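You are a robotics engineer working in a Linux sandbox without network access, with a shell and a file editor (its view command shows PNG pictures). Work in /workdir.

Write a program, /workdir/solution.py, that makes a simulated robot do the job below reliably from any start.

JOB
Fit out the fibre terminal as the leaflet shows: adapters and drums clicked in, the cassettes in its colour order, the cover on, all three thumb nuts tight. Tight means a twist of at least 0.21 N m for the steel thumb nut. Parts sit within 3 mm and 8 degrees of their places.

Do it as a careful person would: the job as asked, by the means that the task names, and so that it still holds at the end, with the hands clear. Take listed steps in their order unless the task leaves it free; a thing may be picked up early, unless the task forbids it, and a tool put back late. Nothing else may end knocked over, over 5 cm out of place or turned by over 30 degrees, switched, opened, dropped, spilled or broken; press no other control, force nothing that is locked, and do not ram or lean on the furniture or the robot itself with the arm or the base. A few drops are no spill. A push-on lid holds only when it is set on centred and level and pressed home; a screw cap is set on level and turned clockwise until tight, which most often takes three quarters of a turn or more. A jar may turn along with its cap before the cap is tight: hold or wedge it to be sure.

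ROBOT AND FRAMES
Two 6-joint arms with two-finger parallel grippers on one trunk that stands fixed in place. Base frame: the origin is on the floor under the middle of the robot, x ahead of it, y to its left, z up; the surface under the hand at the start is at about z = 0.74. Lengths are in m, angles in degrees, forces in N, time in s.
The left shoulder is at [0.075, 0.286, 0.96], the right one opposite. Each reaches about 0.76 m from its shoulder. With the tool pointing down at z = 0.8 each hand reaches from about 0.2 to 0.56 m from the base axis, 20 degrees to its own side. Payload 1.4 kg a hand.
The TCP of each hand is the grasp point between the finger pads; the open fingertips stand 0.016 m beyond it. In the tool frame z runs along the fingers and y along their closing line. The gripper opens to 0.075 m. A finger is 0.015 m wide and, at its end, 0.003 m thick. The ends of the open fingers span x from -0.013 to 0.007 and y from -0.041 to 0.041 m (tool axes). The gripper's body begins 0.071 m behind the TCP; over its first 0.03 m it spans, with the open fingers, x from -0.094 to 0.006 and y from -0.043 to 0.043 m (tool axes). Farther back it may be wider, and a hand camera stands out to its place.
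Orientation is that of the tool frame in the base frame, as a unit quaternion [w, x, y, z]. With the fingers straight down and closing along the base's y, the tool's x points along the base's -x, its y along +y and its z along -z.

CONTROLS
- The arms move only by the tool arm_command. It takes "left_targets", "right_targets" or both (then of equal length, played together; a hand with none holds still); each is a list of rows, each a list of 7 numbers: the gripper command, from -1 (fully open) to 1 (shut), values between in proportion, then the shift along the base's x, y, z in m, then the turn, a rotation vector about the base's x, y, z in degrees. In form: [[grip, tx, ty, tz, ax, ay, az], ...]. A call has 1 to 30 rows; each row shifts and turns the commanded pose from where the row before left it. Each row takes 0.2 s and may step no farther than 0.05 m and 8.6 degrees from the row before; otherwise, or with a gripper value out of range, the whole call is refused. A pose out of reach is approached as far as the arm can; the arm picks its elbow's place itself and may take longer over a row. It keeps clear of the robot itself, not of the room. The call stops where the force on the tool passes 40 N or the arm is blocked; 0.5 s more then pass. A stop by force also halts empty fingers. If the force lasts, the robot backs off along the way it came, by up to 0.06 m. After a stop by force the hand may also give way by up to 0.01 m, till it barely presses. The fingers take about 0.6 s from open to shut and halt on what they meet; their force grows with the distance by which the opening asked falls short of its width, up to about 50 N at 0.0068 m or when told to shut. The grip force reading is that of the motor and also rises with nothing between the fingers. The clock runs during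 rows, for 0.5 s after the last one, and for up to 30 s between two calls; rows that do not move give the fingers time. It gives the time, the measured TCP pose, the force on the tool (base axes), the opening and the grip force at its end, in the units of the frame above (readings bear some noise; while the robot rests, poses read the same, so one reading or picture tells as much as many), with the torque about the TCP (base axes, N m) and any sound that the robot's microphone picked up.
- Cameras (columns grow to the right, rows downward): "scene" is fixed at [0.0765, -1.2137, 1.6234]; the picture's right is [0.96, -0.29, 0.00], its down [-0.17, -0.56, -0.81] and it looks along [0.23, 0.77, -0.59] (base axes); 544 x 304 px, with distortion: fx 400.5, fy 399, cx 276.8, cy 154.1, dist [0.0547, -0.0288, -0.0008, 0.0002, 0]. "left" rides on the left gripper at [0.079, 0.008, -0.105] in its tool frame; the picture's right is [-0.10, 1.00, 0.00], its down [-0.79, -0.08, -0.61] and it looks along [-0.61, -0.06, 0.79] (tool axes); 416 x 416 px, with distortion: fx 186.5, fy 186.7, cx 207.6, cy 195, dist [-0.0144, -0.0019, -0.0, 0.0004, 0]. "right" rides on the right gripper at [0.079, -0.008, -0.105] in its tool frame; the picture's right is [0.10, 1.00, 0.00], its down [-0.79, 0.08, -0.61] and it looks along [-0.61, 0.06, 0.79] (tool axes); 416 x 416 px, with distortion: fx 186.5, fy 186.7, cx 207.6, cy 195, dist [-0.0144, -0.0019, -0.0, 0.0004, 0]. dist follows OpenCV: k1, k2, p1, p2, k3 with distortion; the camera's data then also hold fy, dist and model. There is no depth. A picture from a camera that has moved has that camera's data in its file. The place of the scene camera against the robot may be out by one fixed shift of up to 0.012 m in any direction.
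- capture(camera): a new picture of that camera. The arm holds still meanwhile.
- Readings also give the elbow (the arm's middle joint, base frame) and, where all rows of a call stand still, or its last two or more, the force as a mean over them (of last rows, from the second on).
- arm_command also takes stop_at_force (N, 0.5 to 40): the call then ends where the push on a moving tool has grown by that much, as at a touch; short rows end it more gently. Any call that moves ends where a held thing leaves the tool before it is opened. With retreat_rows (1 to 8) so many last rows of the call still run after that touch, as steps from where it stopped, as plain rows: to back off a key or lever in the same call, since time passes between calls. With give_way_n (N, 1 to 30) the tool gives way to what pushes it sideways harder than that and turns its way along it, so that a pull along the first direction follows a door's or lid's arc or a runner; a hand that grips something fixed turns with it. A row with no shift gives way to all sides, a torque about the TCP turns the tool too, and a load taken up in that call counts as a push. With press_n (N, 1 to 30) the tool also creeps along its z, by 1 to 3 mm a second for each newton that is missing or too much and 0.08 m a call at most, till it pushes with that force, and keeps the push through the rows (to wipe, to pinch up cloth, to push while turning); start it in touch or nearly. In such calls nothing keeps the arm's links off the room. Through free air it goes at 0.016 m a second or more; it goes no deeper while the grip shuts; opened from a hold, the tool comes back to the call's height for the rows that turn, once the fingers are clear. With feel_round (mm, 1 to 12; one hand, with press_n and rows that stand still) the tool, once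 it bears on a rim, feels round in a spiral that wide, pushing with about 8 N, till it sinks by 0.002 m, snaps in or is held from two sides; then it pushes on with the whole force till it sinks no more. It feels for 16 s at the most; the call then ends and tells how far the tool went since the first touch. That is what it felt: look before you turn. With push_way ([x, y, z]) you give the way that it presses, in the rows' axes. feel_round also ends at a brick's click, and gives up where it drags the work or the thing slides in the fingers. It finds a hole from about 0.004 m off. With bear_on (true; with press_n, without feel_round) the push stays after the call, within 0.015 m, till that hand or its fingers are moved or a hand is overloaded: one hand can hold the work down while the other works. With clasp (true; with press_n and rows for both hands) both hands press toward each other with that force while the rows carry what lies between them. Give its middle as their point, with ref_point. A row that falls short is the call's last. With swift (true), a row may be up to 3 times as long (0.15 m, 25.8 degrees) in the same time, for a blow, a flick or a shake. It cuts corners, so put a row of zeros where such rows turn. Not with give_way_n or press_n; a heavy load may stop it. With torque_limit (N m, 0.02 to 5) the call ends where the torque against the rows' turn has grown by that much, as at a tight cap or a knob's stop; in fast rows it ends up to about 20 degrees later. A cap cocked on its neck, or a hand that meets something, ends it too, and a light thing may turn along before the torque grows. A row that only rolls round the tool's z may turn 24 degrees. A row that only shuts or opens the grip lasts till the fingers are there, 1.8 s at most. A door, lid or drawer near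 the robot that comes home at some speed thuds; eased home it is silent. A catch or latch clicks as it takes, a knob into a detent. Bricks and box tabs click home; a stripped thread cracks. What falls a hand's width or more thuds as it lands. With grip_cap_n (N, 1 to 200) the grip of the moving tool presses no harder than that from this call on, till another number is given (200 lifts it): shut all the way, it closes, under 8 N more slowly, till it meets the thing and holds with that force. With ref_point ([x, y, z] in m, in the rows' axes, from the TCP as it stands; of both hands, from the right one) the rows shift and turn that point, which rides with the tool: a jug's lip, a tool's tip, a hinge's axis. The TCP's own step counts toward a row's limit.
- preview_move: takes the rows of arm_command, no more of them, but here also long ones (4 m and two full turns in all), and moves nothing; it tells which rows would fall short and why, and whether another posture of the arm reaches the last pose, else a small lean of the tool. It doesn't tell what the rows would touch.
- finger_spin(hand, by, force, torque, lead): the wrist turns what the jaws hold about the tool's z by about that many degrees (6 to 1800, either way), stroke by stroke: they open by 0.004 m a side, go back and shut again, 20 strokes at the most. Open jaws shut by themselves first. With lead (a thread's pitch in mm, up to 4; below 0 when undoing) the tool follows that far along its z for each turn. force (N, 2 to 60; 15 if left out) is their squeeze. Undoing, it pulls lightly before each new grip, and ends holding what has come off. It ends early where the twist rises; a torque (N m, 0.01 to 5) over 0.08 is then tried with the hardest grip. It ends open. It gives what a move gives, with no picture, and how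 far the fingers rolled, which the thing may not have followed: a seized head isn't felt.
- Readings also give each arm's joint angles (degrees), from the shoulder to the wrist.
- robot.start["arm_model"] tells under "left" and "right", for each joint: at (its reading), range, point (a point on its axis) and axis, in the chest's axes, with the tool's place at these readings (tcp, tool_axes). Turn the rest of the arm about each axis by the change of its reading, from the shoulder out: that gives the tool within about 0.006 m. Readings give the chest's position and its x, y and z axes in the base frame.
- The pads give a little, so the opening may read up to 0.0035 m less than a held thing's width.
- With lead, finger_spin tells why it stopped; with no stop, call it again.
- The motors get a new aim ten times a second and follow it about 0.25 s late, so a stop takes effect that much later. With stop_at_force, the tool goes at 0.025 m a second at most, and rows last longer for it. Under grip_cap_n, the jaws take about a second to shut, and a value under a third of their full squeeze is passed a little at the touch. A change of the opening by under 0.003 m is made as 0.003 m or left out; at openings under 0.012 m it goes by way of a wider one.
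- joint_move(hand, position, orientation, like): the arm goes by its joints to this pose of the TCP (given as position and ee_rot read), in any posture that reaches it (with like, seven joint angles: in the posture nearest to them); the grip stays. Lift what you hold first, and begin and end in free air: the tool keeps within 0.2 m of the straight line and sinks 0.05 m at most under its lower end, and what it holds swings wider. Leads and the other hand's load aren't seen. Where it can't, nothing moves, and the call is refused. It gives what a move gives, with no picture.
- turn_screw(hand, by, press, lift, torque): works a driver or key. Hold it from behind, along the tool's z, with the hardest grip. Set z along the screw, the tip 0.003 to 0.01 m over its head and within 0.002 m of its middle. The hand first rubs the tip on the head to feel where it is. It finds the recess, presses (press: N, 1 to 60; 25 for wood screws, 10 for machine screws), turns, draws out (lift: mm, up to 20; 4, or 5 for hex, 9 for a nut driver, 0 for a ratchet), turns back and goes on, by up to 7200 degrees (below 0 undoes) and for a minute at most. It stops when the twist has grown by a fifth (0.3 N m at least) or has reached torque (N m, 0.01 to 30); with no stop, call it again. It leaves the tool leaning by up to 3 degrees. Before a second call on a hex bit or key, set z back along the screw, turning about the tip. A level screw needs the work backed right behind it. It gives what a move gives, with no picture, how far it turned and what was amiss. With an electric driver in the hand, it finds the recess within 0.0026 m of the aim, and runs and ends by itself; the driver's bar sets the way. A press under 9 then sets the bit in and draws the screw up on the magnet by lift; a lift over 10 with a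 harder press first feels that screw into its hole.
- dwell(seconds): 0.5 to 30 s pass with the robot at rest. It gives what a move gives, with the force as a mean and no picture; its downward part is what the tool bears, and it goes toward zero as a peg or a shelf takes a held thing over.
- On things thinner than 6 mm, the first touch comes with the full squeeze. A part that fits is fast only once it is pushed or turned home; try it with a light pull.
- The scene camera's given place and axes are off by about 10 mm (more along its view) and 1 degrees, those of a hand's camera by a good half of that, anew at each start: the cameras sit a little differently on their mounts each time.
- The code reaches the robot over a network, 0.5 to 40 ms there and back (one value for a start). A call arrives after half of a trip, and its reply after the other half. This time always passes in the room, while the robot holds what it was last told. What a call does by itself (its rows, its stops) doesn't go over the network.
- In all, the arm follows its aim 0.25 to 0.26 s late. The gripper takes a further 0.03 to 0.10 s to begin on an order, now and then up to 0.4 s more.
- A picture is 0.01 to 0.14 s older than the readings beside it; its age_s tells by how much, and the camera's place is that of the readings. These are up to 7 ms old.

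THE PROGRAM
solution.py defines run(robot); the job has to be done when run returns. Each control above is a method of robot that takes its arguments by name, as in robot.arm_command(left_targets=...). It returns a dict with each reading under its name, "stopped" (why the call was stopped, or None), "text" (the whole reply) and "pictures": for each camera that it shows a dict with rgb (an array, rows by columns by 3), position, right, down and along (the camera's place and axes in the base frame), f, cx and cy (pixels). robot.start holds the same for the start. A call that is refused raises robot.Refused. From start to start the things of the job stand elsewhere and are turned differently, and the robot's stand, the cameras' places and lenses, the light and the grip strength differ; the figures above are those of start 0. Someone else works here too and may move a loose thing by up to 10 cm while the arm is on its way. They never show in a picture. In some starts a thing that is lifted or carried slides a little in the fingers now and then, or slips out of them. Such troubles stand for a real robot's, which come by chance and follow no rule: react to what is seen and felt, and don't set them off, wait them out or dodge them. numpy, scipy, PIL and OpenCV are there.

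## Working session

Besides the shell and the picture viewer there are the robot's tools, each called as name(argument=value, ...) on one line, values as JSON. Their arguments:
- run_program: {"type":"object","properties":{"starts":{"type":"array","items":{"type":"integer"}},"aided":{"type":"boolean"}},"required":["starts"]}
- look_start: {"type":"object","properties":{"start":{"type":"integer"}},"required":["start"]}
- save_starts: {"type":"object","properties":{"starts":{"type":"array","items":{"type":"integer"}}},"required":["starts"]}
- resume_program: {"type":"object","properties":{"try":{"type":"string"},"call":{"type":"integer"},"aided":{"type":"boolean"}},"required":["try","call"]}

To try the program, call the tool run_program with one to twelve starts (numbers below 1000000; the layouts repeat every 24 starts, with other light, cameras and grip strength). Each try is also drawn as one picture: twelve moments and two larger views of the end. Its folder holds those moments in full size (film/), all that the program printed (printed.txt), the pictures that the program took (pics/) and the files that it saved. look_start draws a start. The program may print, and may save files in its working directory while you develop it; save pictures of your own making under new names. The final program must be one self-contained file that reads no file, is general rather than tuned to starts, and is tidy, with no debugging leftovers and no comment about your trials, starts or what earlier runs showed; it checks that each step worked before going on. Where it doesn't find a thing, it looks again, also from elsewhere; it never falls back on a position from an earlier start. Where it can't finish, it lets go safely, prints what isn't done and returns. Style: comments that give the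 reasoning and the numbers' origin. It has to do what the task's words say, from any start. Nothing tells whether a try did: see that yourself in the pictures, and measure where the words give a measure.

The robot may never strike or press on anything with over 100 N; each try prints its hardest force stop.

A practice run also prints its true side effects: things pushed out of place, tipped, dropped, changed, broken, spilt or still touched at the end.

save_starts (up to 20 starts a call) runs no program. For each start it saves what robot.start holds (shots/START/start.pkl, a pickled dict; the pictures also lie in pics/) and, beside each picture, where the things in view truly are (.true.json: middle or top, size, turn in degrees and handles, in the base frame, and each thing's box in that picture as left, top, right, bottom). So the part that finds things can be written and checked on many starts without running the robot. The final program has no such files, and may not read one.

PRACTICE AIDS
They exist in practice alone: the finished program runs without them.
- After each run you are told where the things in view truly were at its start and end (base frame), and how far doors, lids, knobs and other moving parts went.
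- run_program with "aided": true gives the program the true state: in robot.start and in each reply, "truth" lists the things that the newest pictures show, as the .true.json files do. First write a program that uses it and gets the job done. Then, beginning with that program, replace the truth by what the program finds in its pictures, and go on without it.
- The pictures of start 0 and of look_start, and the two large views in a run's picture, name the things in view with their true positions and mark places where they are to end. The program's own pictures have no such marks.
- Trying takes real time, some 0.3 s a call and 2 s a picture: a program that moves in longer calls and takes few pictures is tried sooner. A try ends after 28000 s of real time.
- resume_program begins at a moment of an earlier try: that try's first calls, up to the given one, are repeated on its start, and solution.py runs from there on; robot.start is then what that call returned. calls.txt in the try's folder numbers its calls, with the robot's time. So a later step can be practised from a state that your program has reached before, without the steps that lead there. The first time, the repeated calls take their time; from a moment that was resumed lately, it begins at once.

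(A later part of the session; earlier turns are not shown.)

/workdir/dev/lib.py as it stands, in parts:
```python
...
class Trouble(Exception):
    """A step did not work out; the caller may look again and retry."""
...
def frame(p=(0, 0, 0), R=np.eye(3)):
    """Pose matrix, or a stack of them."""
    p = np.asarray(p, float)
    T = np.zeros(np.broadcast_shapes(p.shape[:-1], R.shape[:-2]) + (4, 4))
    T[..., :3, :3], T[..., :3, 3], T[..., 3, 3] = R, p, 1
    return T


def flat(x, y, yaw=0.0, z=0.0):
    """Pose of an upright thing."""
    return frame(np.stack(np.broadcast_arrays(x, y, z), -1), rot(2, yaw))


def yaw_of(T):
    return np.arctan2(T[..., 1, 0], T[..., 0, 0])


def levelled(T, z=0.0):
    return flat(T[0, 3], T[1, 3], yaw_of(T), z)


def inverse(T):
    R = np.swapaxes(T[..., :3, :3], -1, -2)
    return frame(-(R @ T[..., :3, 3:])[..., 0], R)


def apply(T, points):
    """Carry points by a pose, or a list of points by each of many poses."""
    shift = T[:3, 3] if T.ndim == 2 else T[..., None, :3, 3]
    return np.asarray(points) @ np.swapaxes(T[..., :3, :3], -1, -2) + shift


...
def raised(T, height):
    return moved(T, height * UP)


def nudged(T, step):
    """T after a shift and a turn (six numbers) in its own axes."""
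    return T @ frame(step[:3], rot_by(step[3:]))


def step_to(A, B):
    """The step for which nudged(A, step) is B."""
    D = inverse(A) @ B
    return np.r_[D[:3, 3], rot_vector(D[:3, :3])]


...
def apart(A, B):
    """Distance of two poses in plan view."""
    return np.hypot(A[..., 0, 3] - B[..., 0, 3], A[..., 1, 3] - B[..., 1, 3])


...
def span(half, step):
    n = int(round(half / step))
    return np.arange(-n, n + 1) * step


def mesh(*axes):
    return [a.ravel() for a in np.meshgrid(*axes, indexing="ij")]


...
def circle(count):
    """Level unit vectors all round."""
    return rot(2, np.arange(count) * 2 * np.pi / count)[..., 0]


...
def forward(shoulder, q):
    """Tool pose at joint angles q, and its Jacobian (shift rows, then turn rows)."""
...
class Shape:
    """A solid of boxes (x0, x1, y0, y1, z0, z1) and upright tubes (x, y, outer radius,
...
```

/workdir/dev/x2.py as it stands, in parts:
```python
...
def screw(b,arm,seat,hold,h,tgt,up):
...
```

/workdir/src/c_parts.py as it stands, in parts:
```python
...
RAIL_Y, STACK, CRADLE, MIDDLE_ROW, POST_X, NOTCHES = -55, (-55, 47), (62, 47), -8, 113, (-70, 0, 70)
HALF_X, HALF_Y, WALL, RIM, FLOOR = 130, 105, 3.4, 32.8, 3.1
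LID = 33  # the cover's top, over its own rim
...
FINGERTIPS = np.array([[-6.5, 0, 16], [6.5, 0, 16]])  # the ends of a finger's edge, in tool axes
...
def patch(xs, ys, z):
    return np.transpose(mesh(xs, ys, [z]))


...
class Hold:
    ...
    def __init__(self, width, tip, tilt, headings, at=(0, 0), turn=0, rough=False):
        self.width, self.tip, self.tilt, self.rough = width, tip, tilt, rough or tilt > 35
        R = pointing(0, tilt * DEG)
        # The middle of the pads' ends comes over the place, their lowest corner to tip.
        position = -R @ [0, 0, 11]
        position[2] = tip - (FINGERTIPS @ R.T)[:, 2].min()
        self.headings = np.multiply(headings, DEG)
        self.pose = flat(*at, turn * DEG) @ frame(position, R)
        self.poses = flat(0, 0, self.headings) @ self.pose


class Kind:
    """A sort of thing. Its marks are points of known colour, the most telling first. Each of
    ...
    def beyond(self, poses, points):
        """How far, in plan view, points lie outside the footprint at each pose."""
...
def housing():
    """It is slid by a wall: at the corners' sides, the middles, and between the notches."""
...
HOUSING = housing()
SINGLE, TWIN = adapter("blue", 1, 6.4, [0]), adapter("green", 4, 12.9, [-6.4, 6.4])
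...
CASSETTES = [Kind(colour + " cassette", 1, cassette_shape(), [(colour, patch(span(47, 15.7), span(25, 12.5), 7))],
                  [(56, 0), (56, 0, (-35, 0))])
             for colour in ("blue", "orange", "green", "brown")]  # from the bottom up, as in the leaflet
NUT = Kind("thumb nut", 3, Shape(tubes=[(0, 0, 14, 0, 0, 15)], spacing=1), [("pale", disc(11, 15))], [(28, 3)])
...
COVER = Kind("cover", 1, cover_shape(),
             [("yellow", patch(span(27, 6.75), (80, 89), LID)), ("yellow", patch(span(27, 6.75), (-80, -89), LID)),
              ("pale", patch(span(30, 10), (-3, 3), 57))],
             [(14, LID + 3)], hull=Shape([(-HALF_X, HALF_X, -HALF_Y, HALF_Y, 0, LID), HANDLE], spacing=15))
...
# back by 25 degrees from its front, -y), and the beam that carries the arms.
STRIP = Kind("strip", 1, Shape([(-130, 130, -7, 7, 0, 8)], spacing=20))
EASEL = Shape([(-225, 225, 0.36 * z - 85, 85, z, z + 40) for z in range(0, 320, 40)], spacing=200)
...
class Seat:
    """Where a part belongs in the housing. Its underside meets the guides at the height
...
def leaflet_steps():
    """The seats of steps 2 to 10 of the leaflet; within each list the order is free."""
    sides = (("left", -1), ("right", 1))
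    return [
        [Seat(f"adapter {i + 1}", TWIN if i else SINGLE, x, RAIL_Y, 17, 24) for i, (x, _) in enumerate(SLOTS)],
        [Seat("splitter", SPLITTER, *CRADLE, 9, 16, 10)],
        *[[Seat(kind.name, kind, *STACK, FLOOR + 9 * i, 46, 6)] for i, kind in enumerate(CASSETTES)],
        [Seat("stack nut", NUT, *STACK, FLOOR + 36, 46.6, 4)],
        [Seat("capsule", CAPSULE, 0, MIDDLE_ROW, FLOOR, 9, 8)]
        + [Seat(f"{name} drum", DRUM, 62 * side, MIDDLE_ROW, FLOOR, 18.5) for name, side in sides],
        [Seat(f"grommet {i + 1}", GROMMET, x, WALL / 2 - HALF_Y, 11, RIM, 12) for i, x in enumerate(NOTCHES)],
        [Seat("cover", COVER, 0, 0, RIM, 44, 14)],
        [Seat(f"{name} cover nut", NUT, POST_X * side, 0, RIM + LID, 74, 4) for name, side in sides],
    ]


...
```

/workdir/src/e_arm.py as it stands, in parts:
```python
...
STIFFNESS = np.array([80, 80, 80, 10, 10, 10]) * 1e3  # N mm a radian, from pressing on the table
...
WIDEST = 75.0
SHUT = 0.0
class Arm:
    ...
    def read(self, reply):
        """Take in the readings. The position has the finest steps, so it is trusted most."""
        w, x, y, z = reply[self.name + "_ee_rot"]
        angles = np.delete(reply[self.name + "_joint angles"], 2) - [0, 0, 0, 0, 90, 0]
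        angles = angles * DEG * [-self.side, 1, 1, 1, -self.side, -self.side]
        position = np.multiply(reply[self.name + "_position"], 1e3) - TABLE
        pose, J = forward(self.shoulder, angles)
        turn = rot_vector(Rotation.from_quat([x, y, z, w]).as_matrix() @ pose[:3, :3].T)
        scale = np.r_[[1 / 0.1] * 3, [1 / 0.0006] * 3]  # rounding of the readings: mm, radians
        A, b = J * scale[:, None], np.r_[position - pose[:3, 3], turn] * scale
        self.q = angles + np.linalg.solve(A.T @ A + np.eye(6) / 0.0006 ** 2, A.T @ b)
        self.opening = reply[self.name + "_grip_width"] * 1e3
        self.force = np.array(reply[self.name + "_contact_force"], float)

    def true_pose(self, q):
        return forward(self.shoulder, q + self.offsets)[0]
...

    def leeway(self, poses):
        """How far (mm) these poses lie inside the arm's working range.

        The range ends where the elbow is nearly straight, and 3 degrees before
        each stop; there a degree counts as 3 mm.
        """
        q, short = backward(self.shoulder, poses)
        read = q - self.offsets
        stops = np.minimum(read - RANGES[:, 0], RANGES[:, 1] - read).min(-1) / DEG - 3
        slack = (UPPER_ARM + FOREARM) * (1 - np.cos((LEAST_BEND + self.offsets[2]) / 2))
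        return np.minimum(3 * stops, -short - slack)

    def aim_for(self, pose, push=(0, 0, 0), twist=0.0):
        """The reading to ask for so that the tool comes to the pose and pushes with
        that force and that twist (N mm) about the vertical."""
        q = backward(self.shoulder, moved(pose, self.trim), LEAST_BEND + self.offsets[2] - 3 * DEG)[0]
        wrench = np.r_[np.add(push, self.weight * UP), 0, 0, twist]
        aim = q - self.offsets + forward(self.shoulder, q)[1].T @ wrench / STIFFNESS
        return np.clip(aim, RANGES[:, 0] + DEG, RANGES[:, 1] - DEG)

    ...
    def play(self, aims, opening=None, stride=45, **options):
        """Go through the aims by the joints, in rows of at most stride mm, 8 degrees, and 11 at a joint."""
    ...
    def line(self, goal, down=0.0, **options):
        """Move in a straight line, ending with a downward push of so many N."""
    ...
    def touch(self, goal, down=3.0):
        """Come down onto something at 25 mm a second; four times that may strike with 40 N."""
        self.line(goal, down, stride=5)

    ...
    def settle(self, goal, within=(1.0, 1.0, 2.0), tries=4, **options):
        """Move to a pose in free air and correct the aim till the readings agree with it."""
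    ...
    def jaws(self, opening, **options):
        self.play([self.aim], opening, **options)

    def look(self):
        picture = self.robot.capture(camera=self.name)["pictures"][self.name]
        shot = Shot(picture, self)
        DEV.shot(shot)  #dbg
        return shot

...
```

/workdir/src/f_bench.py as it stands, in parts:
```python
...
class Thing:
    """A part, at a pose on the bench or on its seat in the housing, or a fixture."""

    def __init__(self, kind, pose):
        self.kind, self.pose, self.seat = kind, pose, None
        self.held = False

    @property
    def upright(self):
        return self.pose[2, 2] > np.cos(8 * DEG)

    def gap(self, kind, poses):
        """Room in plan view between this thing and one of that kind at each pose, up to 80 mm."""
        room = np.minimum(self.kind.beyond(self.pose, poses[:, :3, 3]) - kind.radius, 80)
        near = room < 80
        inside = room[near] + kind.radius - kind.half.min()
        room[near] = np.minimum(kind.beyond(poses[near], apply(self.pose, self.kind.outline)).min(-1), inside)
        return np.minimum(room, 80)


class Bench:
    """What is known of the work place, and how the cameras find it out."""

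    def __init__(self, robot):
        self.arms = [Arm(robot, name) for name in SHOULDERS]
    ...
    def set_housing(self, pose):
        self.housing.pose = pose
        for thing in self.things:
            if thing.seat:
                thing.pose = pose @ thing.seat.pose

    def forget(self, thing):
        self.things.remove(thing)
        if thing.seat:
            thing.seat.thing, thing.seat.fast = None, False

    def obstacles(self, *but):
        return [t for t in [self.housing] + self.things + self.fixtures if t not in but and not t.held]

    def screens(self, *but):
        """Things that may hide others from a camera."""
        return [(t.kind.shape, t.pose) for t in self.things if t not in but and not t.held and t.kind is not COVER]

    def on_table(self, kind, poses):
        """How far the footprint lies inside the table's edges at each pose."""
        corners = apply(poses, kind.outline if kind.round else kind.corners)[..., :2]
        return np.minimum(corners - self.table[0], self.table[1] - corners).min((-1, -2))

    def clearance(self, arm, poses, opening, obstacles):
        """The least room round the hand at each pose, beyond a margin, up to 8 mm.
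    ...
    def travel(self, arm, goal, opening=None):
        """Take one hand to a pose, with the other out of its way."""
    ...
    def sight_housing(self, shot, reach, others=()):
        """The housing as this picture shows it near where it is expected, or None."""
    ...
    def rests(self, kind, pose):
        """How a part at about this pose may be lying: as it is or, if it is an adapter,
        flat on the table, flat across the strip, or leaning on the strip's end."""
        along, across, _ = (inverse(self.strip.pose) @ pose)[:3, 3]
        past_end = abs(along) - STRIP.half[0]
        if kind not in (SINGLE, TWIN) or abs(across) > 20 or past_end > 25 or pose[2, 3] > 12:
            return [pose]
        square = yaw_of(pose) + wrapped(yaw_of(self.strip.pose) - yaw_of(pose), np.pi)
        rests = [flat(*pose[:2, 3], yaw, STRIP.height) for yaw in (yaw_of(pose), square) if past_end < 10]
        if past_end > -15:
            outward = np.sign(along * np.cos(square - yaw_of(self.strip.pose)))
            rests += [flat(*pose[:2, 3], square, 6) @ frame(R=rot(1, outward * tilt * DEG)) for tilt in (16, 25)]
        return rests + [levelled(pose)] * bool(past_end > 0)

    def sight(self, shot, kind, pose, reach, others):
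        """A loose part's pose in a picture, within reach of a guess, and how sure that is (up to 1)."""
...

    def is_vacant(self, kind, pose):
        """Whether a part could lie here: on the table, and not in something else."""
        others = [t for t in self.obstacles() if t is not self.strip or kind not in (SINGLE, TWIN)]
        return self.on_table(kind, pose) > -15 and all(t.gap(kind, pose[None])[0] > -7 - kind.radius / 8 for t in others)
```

View /workdir/v/a.png

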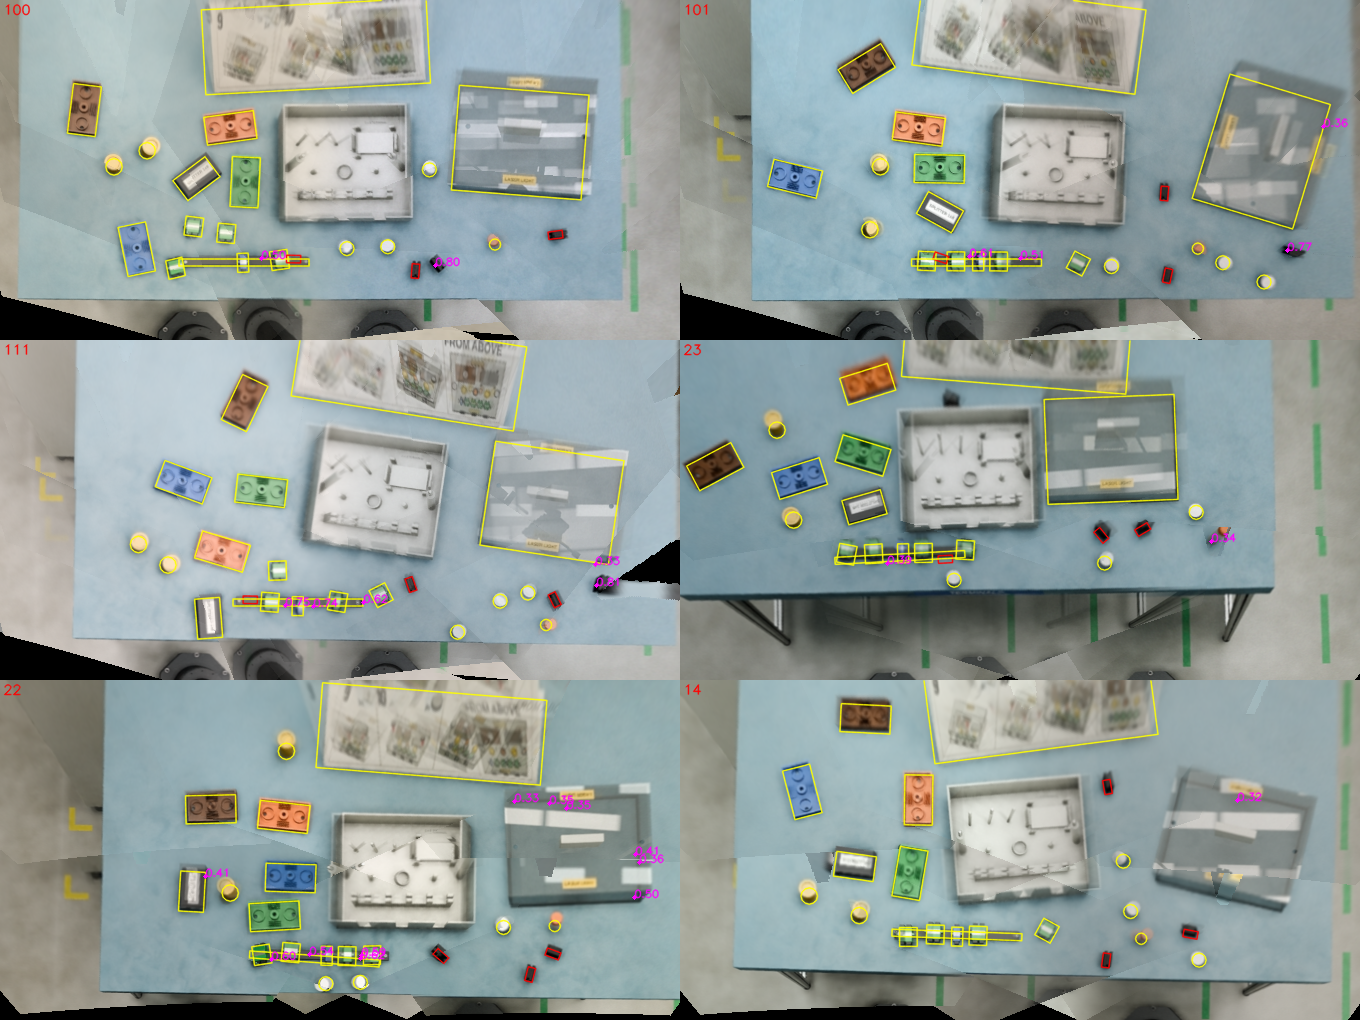

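```bash
cd /workdir; export OMP_NUM_THREADS=1 OPENBLAS_NUM_THREADS=1; python - <<'E'
p='src/f_bench.py'; s=open(p).read()
a=s.index('    def is_vacant')
s=s[:a]+'''    def is_vacant(self, kind, pose):
        """Whether a part could lie here: on the table, and not in something else."""
        others = [t for t in self.obstacles() if t is not self.strip or kind not in (SINGLE, TWIN)]
        return self.on_table(kind, pose) > -15 and all(
            t.gap(kind, pose[None])[0] > -7 - kind.radius / 8 and t.kind.beyond(t.pose, pose[:3, 3]) > 6 for t in others)
'''
s=s.replace('''        if kind not in (SINGLE, TWIN) or abs(across) > 20 or past_end > 25 or pose[2, 3] > 12:
            return [pose]
''','''        if kind not in (SINGLE, TWIN) or abs(across) > 20 or past_end > 25:
            return [pose]
''')
open(p,'w').write(s)
p='src/c_parts.py'; s=open(p).read()
s=s.replace('''STRIP = Kind("strip", 1, Shape([(-130, 130, -7, 7, 0, 8)], spacing=20))''','''STRIP = Kind("strip", 1, Shape([(-130, 130, -7, 7, 0, 8)], spacing=2), [("black", patch(span(126, 6), (-4, 4), 8))])''')
s=s.replace('''        self.width, self.tip, self.tilt, self.rough = width, tip, tilt, rough or tilt > 35
''','''        self.width, self.tip, self.tilt, self.turn = width, tip, tilt, turn
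        self.rough = rough or tilt > 35
''')
s=s.replace('''[Seat("stack nut", NUT, *STACK, FLOOR + 36, 46.6, 4)]''','''[Seat("stack nut", NUT, *STACK, FLOOR + 36, 46.6, 4)]''')
open(p,'w').write(s)
p='src/e_arm.py'; s=open(p).read()
s=s.replace('''        self.force = np.array(reply[self.name + "_contact_force"], float)
''','''        self.force = np.array(reply[self.name + "_contact_force"], float)
        self.moment = np.array(reply[self.name + "_moment"], float)  #dbg
''')
s=s.replace('''    def leeway(self, poses):
        """How far (mm) these poses lie inside the arm's working range.

        The range ends where the elbow is nearly straight, and 3 degrees before
        each stop; there a degree counts as 3 mm.
        """''','''    @property
    def load(self):
        """The pose of what is held."""
        return self.tool @ self.grip

    @property
    def wrench(self):
        """Force (N) and torque (N mm) of the tool, from how far the joints trail their aim."""
        J = forward(self.shoulder, self.q + self.offsets)[1]
        return np.linalg.solve(J.T, STIFFNESS * (self.aim - self.q))

    def leeway(self, poses):
        """How far (mm) these poses lie inside the arm's working range.

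        The range ends where the elbow is nearly straight, in front of the other arm,
        and 3 degrees before each stop; there a degree counts as 3 mm.
        """''')
s=s.replace('''        return np.minimum(3 * stops, -short - slack)''','''        return np.minimum(np.minimum(3 * stops, -short - slack), poses[..., 1, 3] * self.side + 240)''')
open(p,'w').write(s)
E
cat > src/g_hands.py <<'E'


# ---------------------------------------------------------------- handling

Grip = namedtuple("Grip", "cost arm hold heading")
GAPE, RELEASE = 14, 9  # how much wider than a part the jaws open to take it, and to leave it
# The jaws fix a part but for a small slide along the pads and a pitch about their closing line.
GRIPPED = np.array([3, 0.3, 0.3, 0.3 * DEG, 2 * DEG, 0.5 * DEG])
SLID = np.array([8, 0.4, 8, 0.5 * DEG, 15 * DEG, 1 * DEG])
SEATED = np.array([0.4, 0.4, 5, 2 * DEG, 2 * DEG, 1 * DEG])
OVER_POSTS = 86  # a part's underside at this height clears all of the open housing


def tool_for(grip, pose):
    return pose @ flat(0, 0, grip.heading) @ grip.hold.pose


def tip_height(tool):
    return apply(tool, FINGERTIPS)[..., 2].min(-1)


class Handling(Bench):
    """The motions: take, put down, fit, press, screw, rake and slide."""

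    # ---- seeing what is at hand

    def refind(self, shot, thing, reach):
        """Take a loose part's pose from this picture. One that is not there is forgotten."""
        pose, sureness = self.sight(shot, thing.kind, thing.pose, reach, self.screens(thing))
        DEV('refind', thing.kind.name, DEV.six(step_to(thing.pose, pose)), sureness)  #dbg
        if sureness < 0.4:
            self.forget(thing)
            self.lost_at = thing.pose[:3, 3]
            raise Trouble(f"the {thing.kind.name} is not where it was")
        thing.pose = pose

    def refind_neighbours(self, shot, thing):
        """Places from different pictures disagree by up to 15 mm, too much for the fingers' room."""
        for other in self.loose + [self.strip]:
            if other is not thing and other.gap(thing.kind, thing.pose[None])[0] < 45:
                pose, sureness = self.sight(shot, other.kind, other.pose, 14, self.screens(other))
                if sureness > 0.55 and apart(pose, thing.pose) > 15:
                    other.pose = pose

    def check_grip(self, arm, shot):
        """Find the held part in a picture; it may have slid in the fingers or out of them."""
        thing, kind = arm.thing, arm.thing.kind
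        if arm.opening < arm.hold.width - 7:
            self.dropped(arm)
        order = [1, 0, 2, 4, 3, 5] if arm.hold.turn else slice(None)
        along = flat(0, 0, arm.hold.turn * DEG)
        expected = shot.tool @ arm.grip

        def search(xs, zs, pitches, spread):
            x, z, pitch = mesh(xs, zs, np.multiply(pitches, DEG))
            poses = expected @ along @ frame(np.c_[x, 0 * x, z], rot(1, pitch)) @ inverse(along)
            return shot.search(kind.shape, poses, spread[order], tries=2)

        pose, share = search(span(4, 0.7), [0], [0], GRIPPED)
        slid, slid_share = search(span(12, 1), span(10, 2), span(6, 1.5) if kind is COVER else span(24, 4), SLID)
        DEV('grip', arm.opening, DEV.six(step_to(expected, pose)), share, 'free', DEV.six(step_to(expected, slid)), slid_share)  #dbg
        if slid_share > share + 0.12:
            pose, share = slid, slid_share
        DEV.fit(shot, kind.name, pose, share, 'grip')  #dbg
        if share > 0.35:
            arm.grip = inverse(shot.tool) @ pose
        thing.pose = arm.load

    def dropped(self, arm):
        thing = arm.thing
        self.lost_at, arm.thing, arm.weight = arm.tool[:3, 3] * [1, 1, 0], None, 0.0
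        self.forget(thing)
        raise Trouble(f"the {thing.kind.name} has left the fingers")

    def check_housing(self, shot, reach, others=()):
        """Take the housing's pose as this arm sees it, so that the arm's own errors drop out."""
        pose = self.sight_housing(shot, reach, others)
        if pose is None:
            self.housing_in_doubt = True
            raise Trouble("the housing is not where it was")
        self.set_housing(pose)

    def observe(self, arm, reach):
        """Measure the held part and the housing in one picture."""
        shot = arm.look()
        self.check_grip(arm, shot)
        self.check_housing(shot, reach, [(arm.thing.kind.shape, arm.load)])
        return shot

    # ---- taking and putting down

    def take(self, thing, grip):
        arm, hold, kind = grip.arm, grip.hold, thing.kind
        opening = min(hold.width + GAPE, WIDEST)
        near = kind.height - hold.tip + 5
        self.travel(arm, raised(tool_for(grip, thing.pose), near + 40), opening)
        for reach in (24, 6):
            shot, before = arm.look(), thing.pose
            self.refind(shot, thing, reach)
            if reach > 6:
                self.refind_neighbours(shot, thing)
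                self.things_seen.add(thing)
            # A round part, or one turned by half a turn, may come back with another heading.
            grip = grip._replace(heading=grip.heading + self.same_heading(kind, before, thing.pose))
            tool = tool_for(grip, thing.pose)
            if arm.leeway(tool) < -4 or self.clearance(arm, tool[None], opening, self.obstacles())[0] < -2:
                raise Trouble(f"the {kind.name} cannot be taken as planned")
            arm.settle(raised(tool, near), (1.5, 1.5, 2.5), 3)
        # The fingertips feel for the table, or the cover's top, which pictures place less well.
        ground = thing.pose[2, 3] + LID if kind is COVER else 0
        sunk, error = raised(tool, ground - tip_height(tool)), 0
        if self.clearance(arm, sunk[None], opening, self.obstacles(thing))[0] > -1:
            arm.touch(raised(sunk, -1))
            error = np.clip(tip_height(arm.tool) - ground + 0.5, -7, 7)
        if tool[2, 3] - sunk[2, 3] > 0.5:
            arm.settle(raised(tool, error), (2, 2, 1), 3)
        part = raised(thing.pose @ flat(0, 0, grip.heading), error)
        self.grasp(arm, thing, hold, part)
        DEV('took', kind.name, 'error', error, arm.opening, DEV.six(step_to(inverse(hold.pose), arm.grip)))  #dbg
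        arm.line(raised(arm.goal, 35 + 40 * (tip_height(tool) > 14 and kind is not COVER)))
        self.check_grip(arm, arm.look())

    @staticmethod
    def same_heading(kind, before, after):
        turn = yaw_of(before) - yaw_of(after)
        return turn if kind.round else np.pi * np.round(turn / np.pi)

    def grasp(self, arm, thing, hold, part):
        """Shut the jaws on a part at this pose. They centre it and turn it square to them."""
        arm.jaws(SHUT, grip_cap_n=200)
        if abs(arm.opening - hold.width + 1) > 5:
            arm.jaws(hold.width + GAPE)
            arm.line(raised(arm.goal, 40))
            raise Trouble(f"the jaws did not shut properly on the {thing.kind.name}")
        ideal = inverse(hold.pose)
        free = [0, 1, 1, 1, 0, 0] if hold.turn else [1, 0, 1, 0, 1, 0]
        arm.grip = nudged(ideal, step_to(ideal, inverse(arm.tool) @ part) * free)
        arm.thing, arm.hold, thing.held = thing, hold, True
        arm.weight = 2.0 * (thing.kind is COVER)

    def let_go(self, arm, wider):
        """Ease the push, open, and rise clear of the part."""
        thing, arm.weight = arm.thing, 0.0
        thing.pose, thing.held, arm.thing = arm.load, False, None
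        arm.jaws(arm.hold.width + wider)
        arm.line(raised(arm.goal, thing.kind.height - arm.hold.tip + 35))

    def put(self, arm, pose):
        """Stand the held part on the table."""
        thing = arm.thing
        self.travel(arm, raised(pose @ inverse(arm.grip), 45))
        self.check_grip(arm, arm.look())
        tool = pose @ inverse(arm.grip)
        arm.settle(raised(tool, 12), (3, 3, 3), 2)
        arm.touch(raised(tool, -2), 2)
        self.let_go(arm, GAPE)
        thing.pose = levelled(thing.pose)
        self.refind(arm.look(), thing, 12)

    # ---- fitting

    def place_of(self, seat, heading):
        return self.housing.pose @ seat.pose @ flat(0, 0, heading)

    def fit(self, seat, grip):
        """Bring the held part to its seat, ease it into the guides, and press or screw it home."""
        arm, thing = grip.arm, grip.arm.thing

        def tool(height=0.0):
            return raised(self.place_of(seat, grip.heading) @ inverse(arm.grip), height)

        def offset():
            return step_to(self.place_of(seat, grip.heading), arm.load)

        high = max(OVER_POSTS - seat.pose[2, 3], seat.depth + 22)
        self.travel(arm, tool(high))
        self.observe(arm, 15)
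        if arm.leeway(tool()) < -6 or self.clearance(arm, tool()[None], arm.hold.width, self.obstacles())[0] < -2.5:
            raise Trouble(f"the {seat.name} cannot be fitted as it is held")
        arm.settle(tool(high - 8), (2, 2, 3), 2)
        entered = seat.depth - min(5.5, seat.depth - 2.5) if thing.kind is not NUT else seat.depth - 2
        for attempt in range(5):
            arm.settle(tool(seat.depth + 6), tries=2)
            self.observe(arm, 5)
            arm.settle(tool(seat.depth + 5), tries=2)
            arm.touch(tool(seat.depth - 3))
            DEV('landed', DEV.six(offset()), 'entered', entered)  #dbg
            if offset()[2] > entered:
                self.anchor(arm, seat, grip.heading)
            for round_ in range(3):
                if offset()[2] > entered:
                    self.wiggle(arm, tool(min(offset()[2], seat.depth) - 3), 1.5 + 0.7 * round_, (-1) ** round_)
                    DEV('wiggled', DEV.six(offset()))  #dbg
            if offset()[2] <= entered:
                self.observe(arm, 2.5)
                DEV('inside', DEV.six(offset()))  #dbg
                if offset()[2] <= entered + 1.5 and np.hypot(*offset()[:2]) < 3:
                    break
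        else:
            arm.line(tool(high))
            raise Trouble(f"the {seat.name} does not enter its guides")
        if thing.kind is NUT:
            return self.screw(seat, grip)
        arm.touch(tool())
        if offset()[2] > 3.5 and seat.push:
            self.wiggle(arm, tool(-4), 2.5, 1)
        clicked = self.press(arm, tool(), seat.push, offset)
        self.let_go(arm, RELEASE)
        self.inspect(arm.look(), seat, thing)
        seat.fast = seat.fast and clicked

    def anchor(self, arm, seat, heading):
        """A part that rests on its guides is at a known height, which a picture judges less
        well than its direction; so it is moved along the line of sight to that height."""
        place = self.place_of(seat, heading)
        eye = apply(inverse(place), self.observe(arm, 2.5).pose[:3, 3])
        place = self.place_of(seat, heading)
        seen = apply(inverse(place), arm.load[:3, 3])
        rest = seat.depth - 0.3
        if -2 < seen[2] - rest < 7 and (seat.kind not in CASSETTES or seen[2] > rest - 1):
            seen = eye + (seen - eye) * (rest - eye[2]) / (seen[2] - eye[2])
            arm.grip = inverse(arm.tool) @ frame(apply(place, seen), arm.load[:3, :3])
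        DEV('rested', DEV.six(step_to(place, arm.load)))  #dbg

    def wiggle(self, arm, tool, force, sense):
        """Push down with 3 N while a sideways force goes round twice and the part turns a
        little to and fro. This overcomes friction, and the guides' bevels do the rest."""
        centre = frame((tool @ arm.grip)[:3, 3])
        aims = []
        for i, way in enumerate(np.tile(circle(6)[::sense], (2, 1))):
            turn = 0 if arm.thing.kind.round else np.sin(i * np.pi / 2) * min(1.5 * DEG, 1.5 / arm.thing.kind.radius)
            aims.append(arm.aim_for(centre @ flat(0, 0, turn) @ inverse(centre) @ tool, force * way - 3 * UP))
        arm.goal = tool
        arm.play(aims + [arm.aim_for(tool, -3 * UP)])

    def press(self, arm, tool, push, offset=None):
        """Press with the given force or, without one, harder and harder till it clicks."""
        arm.heard, arm.goal = "", tool
        try:
            for force in [push] if push else (15, 21, 26, 30, 34, 37):
                arm.line(tool, force, stride=12)
                DEV('push', force, offset and DEV.six(offset()), arm.force, arm.heard)  #dbg
                if "snap" in arm.heard:
                    break
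            arm.line(tool, 1.5, stride=25)
        except Trouble as trouble:
            DEV('press stopped', trouble, arm.heard)  #dbg
            if arm.thing and arm.opening < arm.hold.width - 7:
                self.dropped(arm)
        return bool(push) or "snap" in arm.heard

    def inspect(self, shot, seat, thing):
        """Check that a part sits on its seat; it is fast if it is also right down."""
        kind = thing.kind
        seat.thing, thing.seat, seat.fast = thing, seat, False
        self.set_housing(self.housing.pose)
        self.check_housing(shot, 7.5)
        others = self.screens(thing) + [(HOUSING.shape, self.housing.pose)]
        pose, share = shot.search(kind.shape, raised(thing.pose, span(seat.depth / 2 + 1, 1)[:, None] + seat.depth / 2), SEATED, others)
        miss = step_to(thing.pose, pose)
        DEV.fit(shot, kind.name, pose, share, 'seated')  #dbg
        DEV('INSPECT', seat.name, DEV.six(miss), share)  #dbg
        seat.fast = share > 0.35 and miss[2] < 2.5
        self.set_housing(levelled(self.housing.pose))
E
```

```text
(no output)
```

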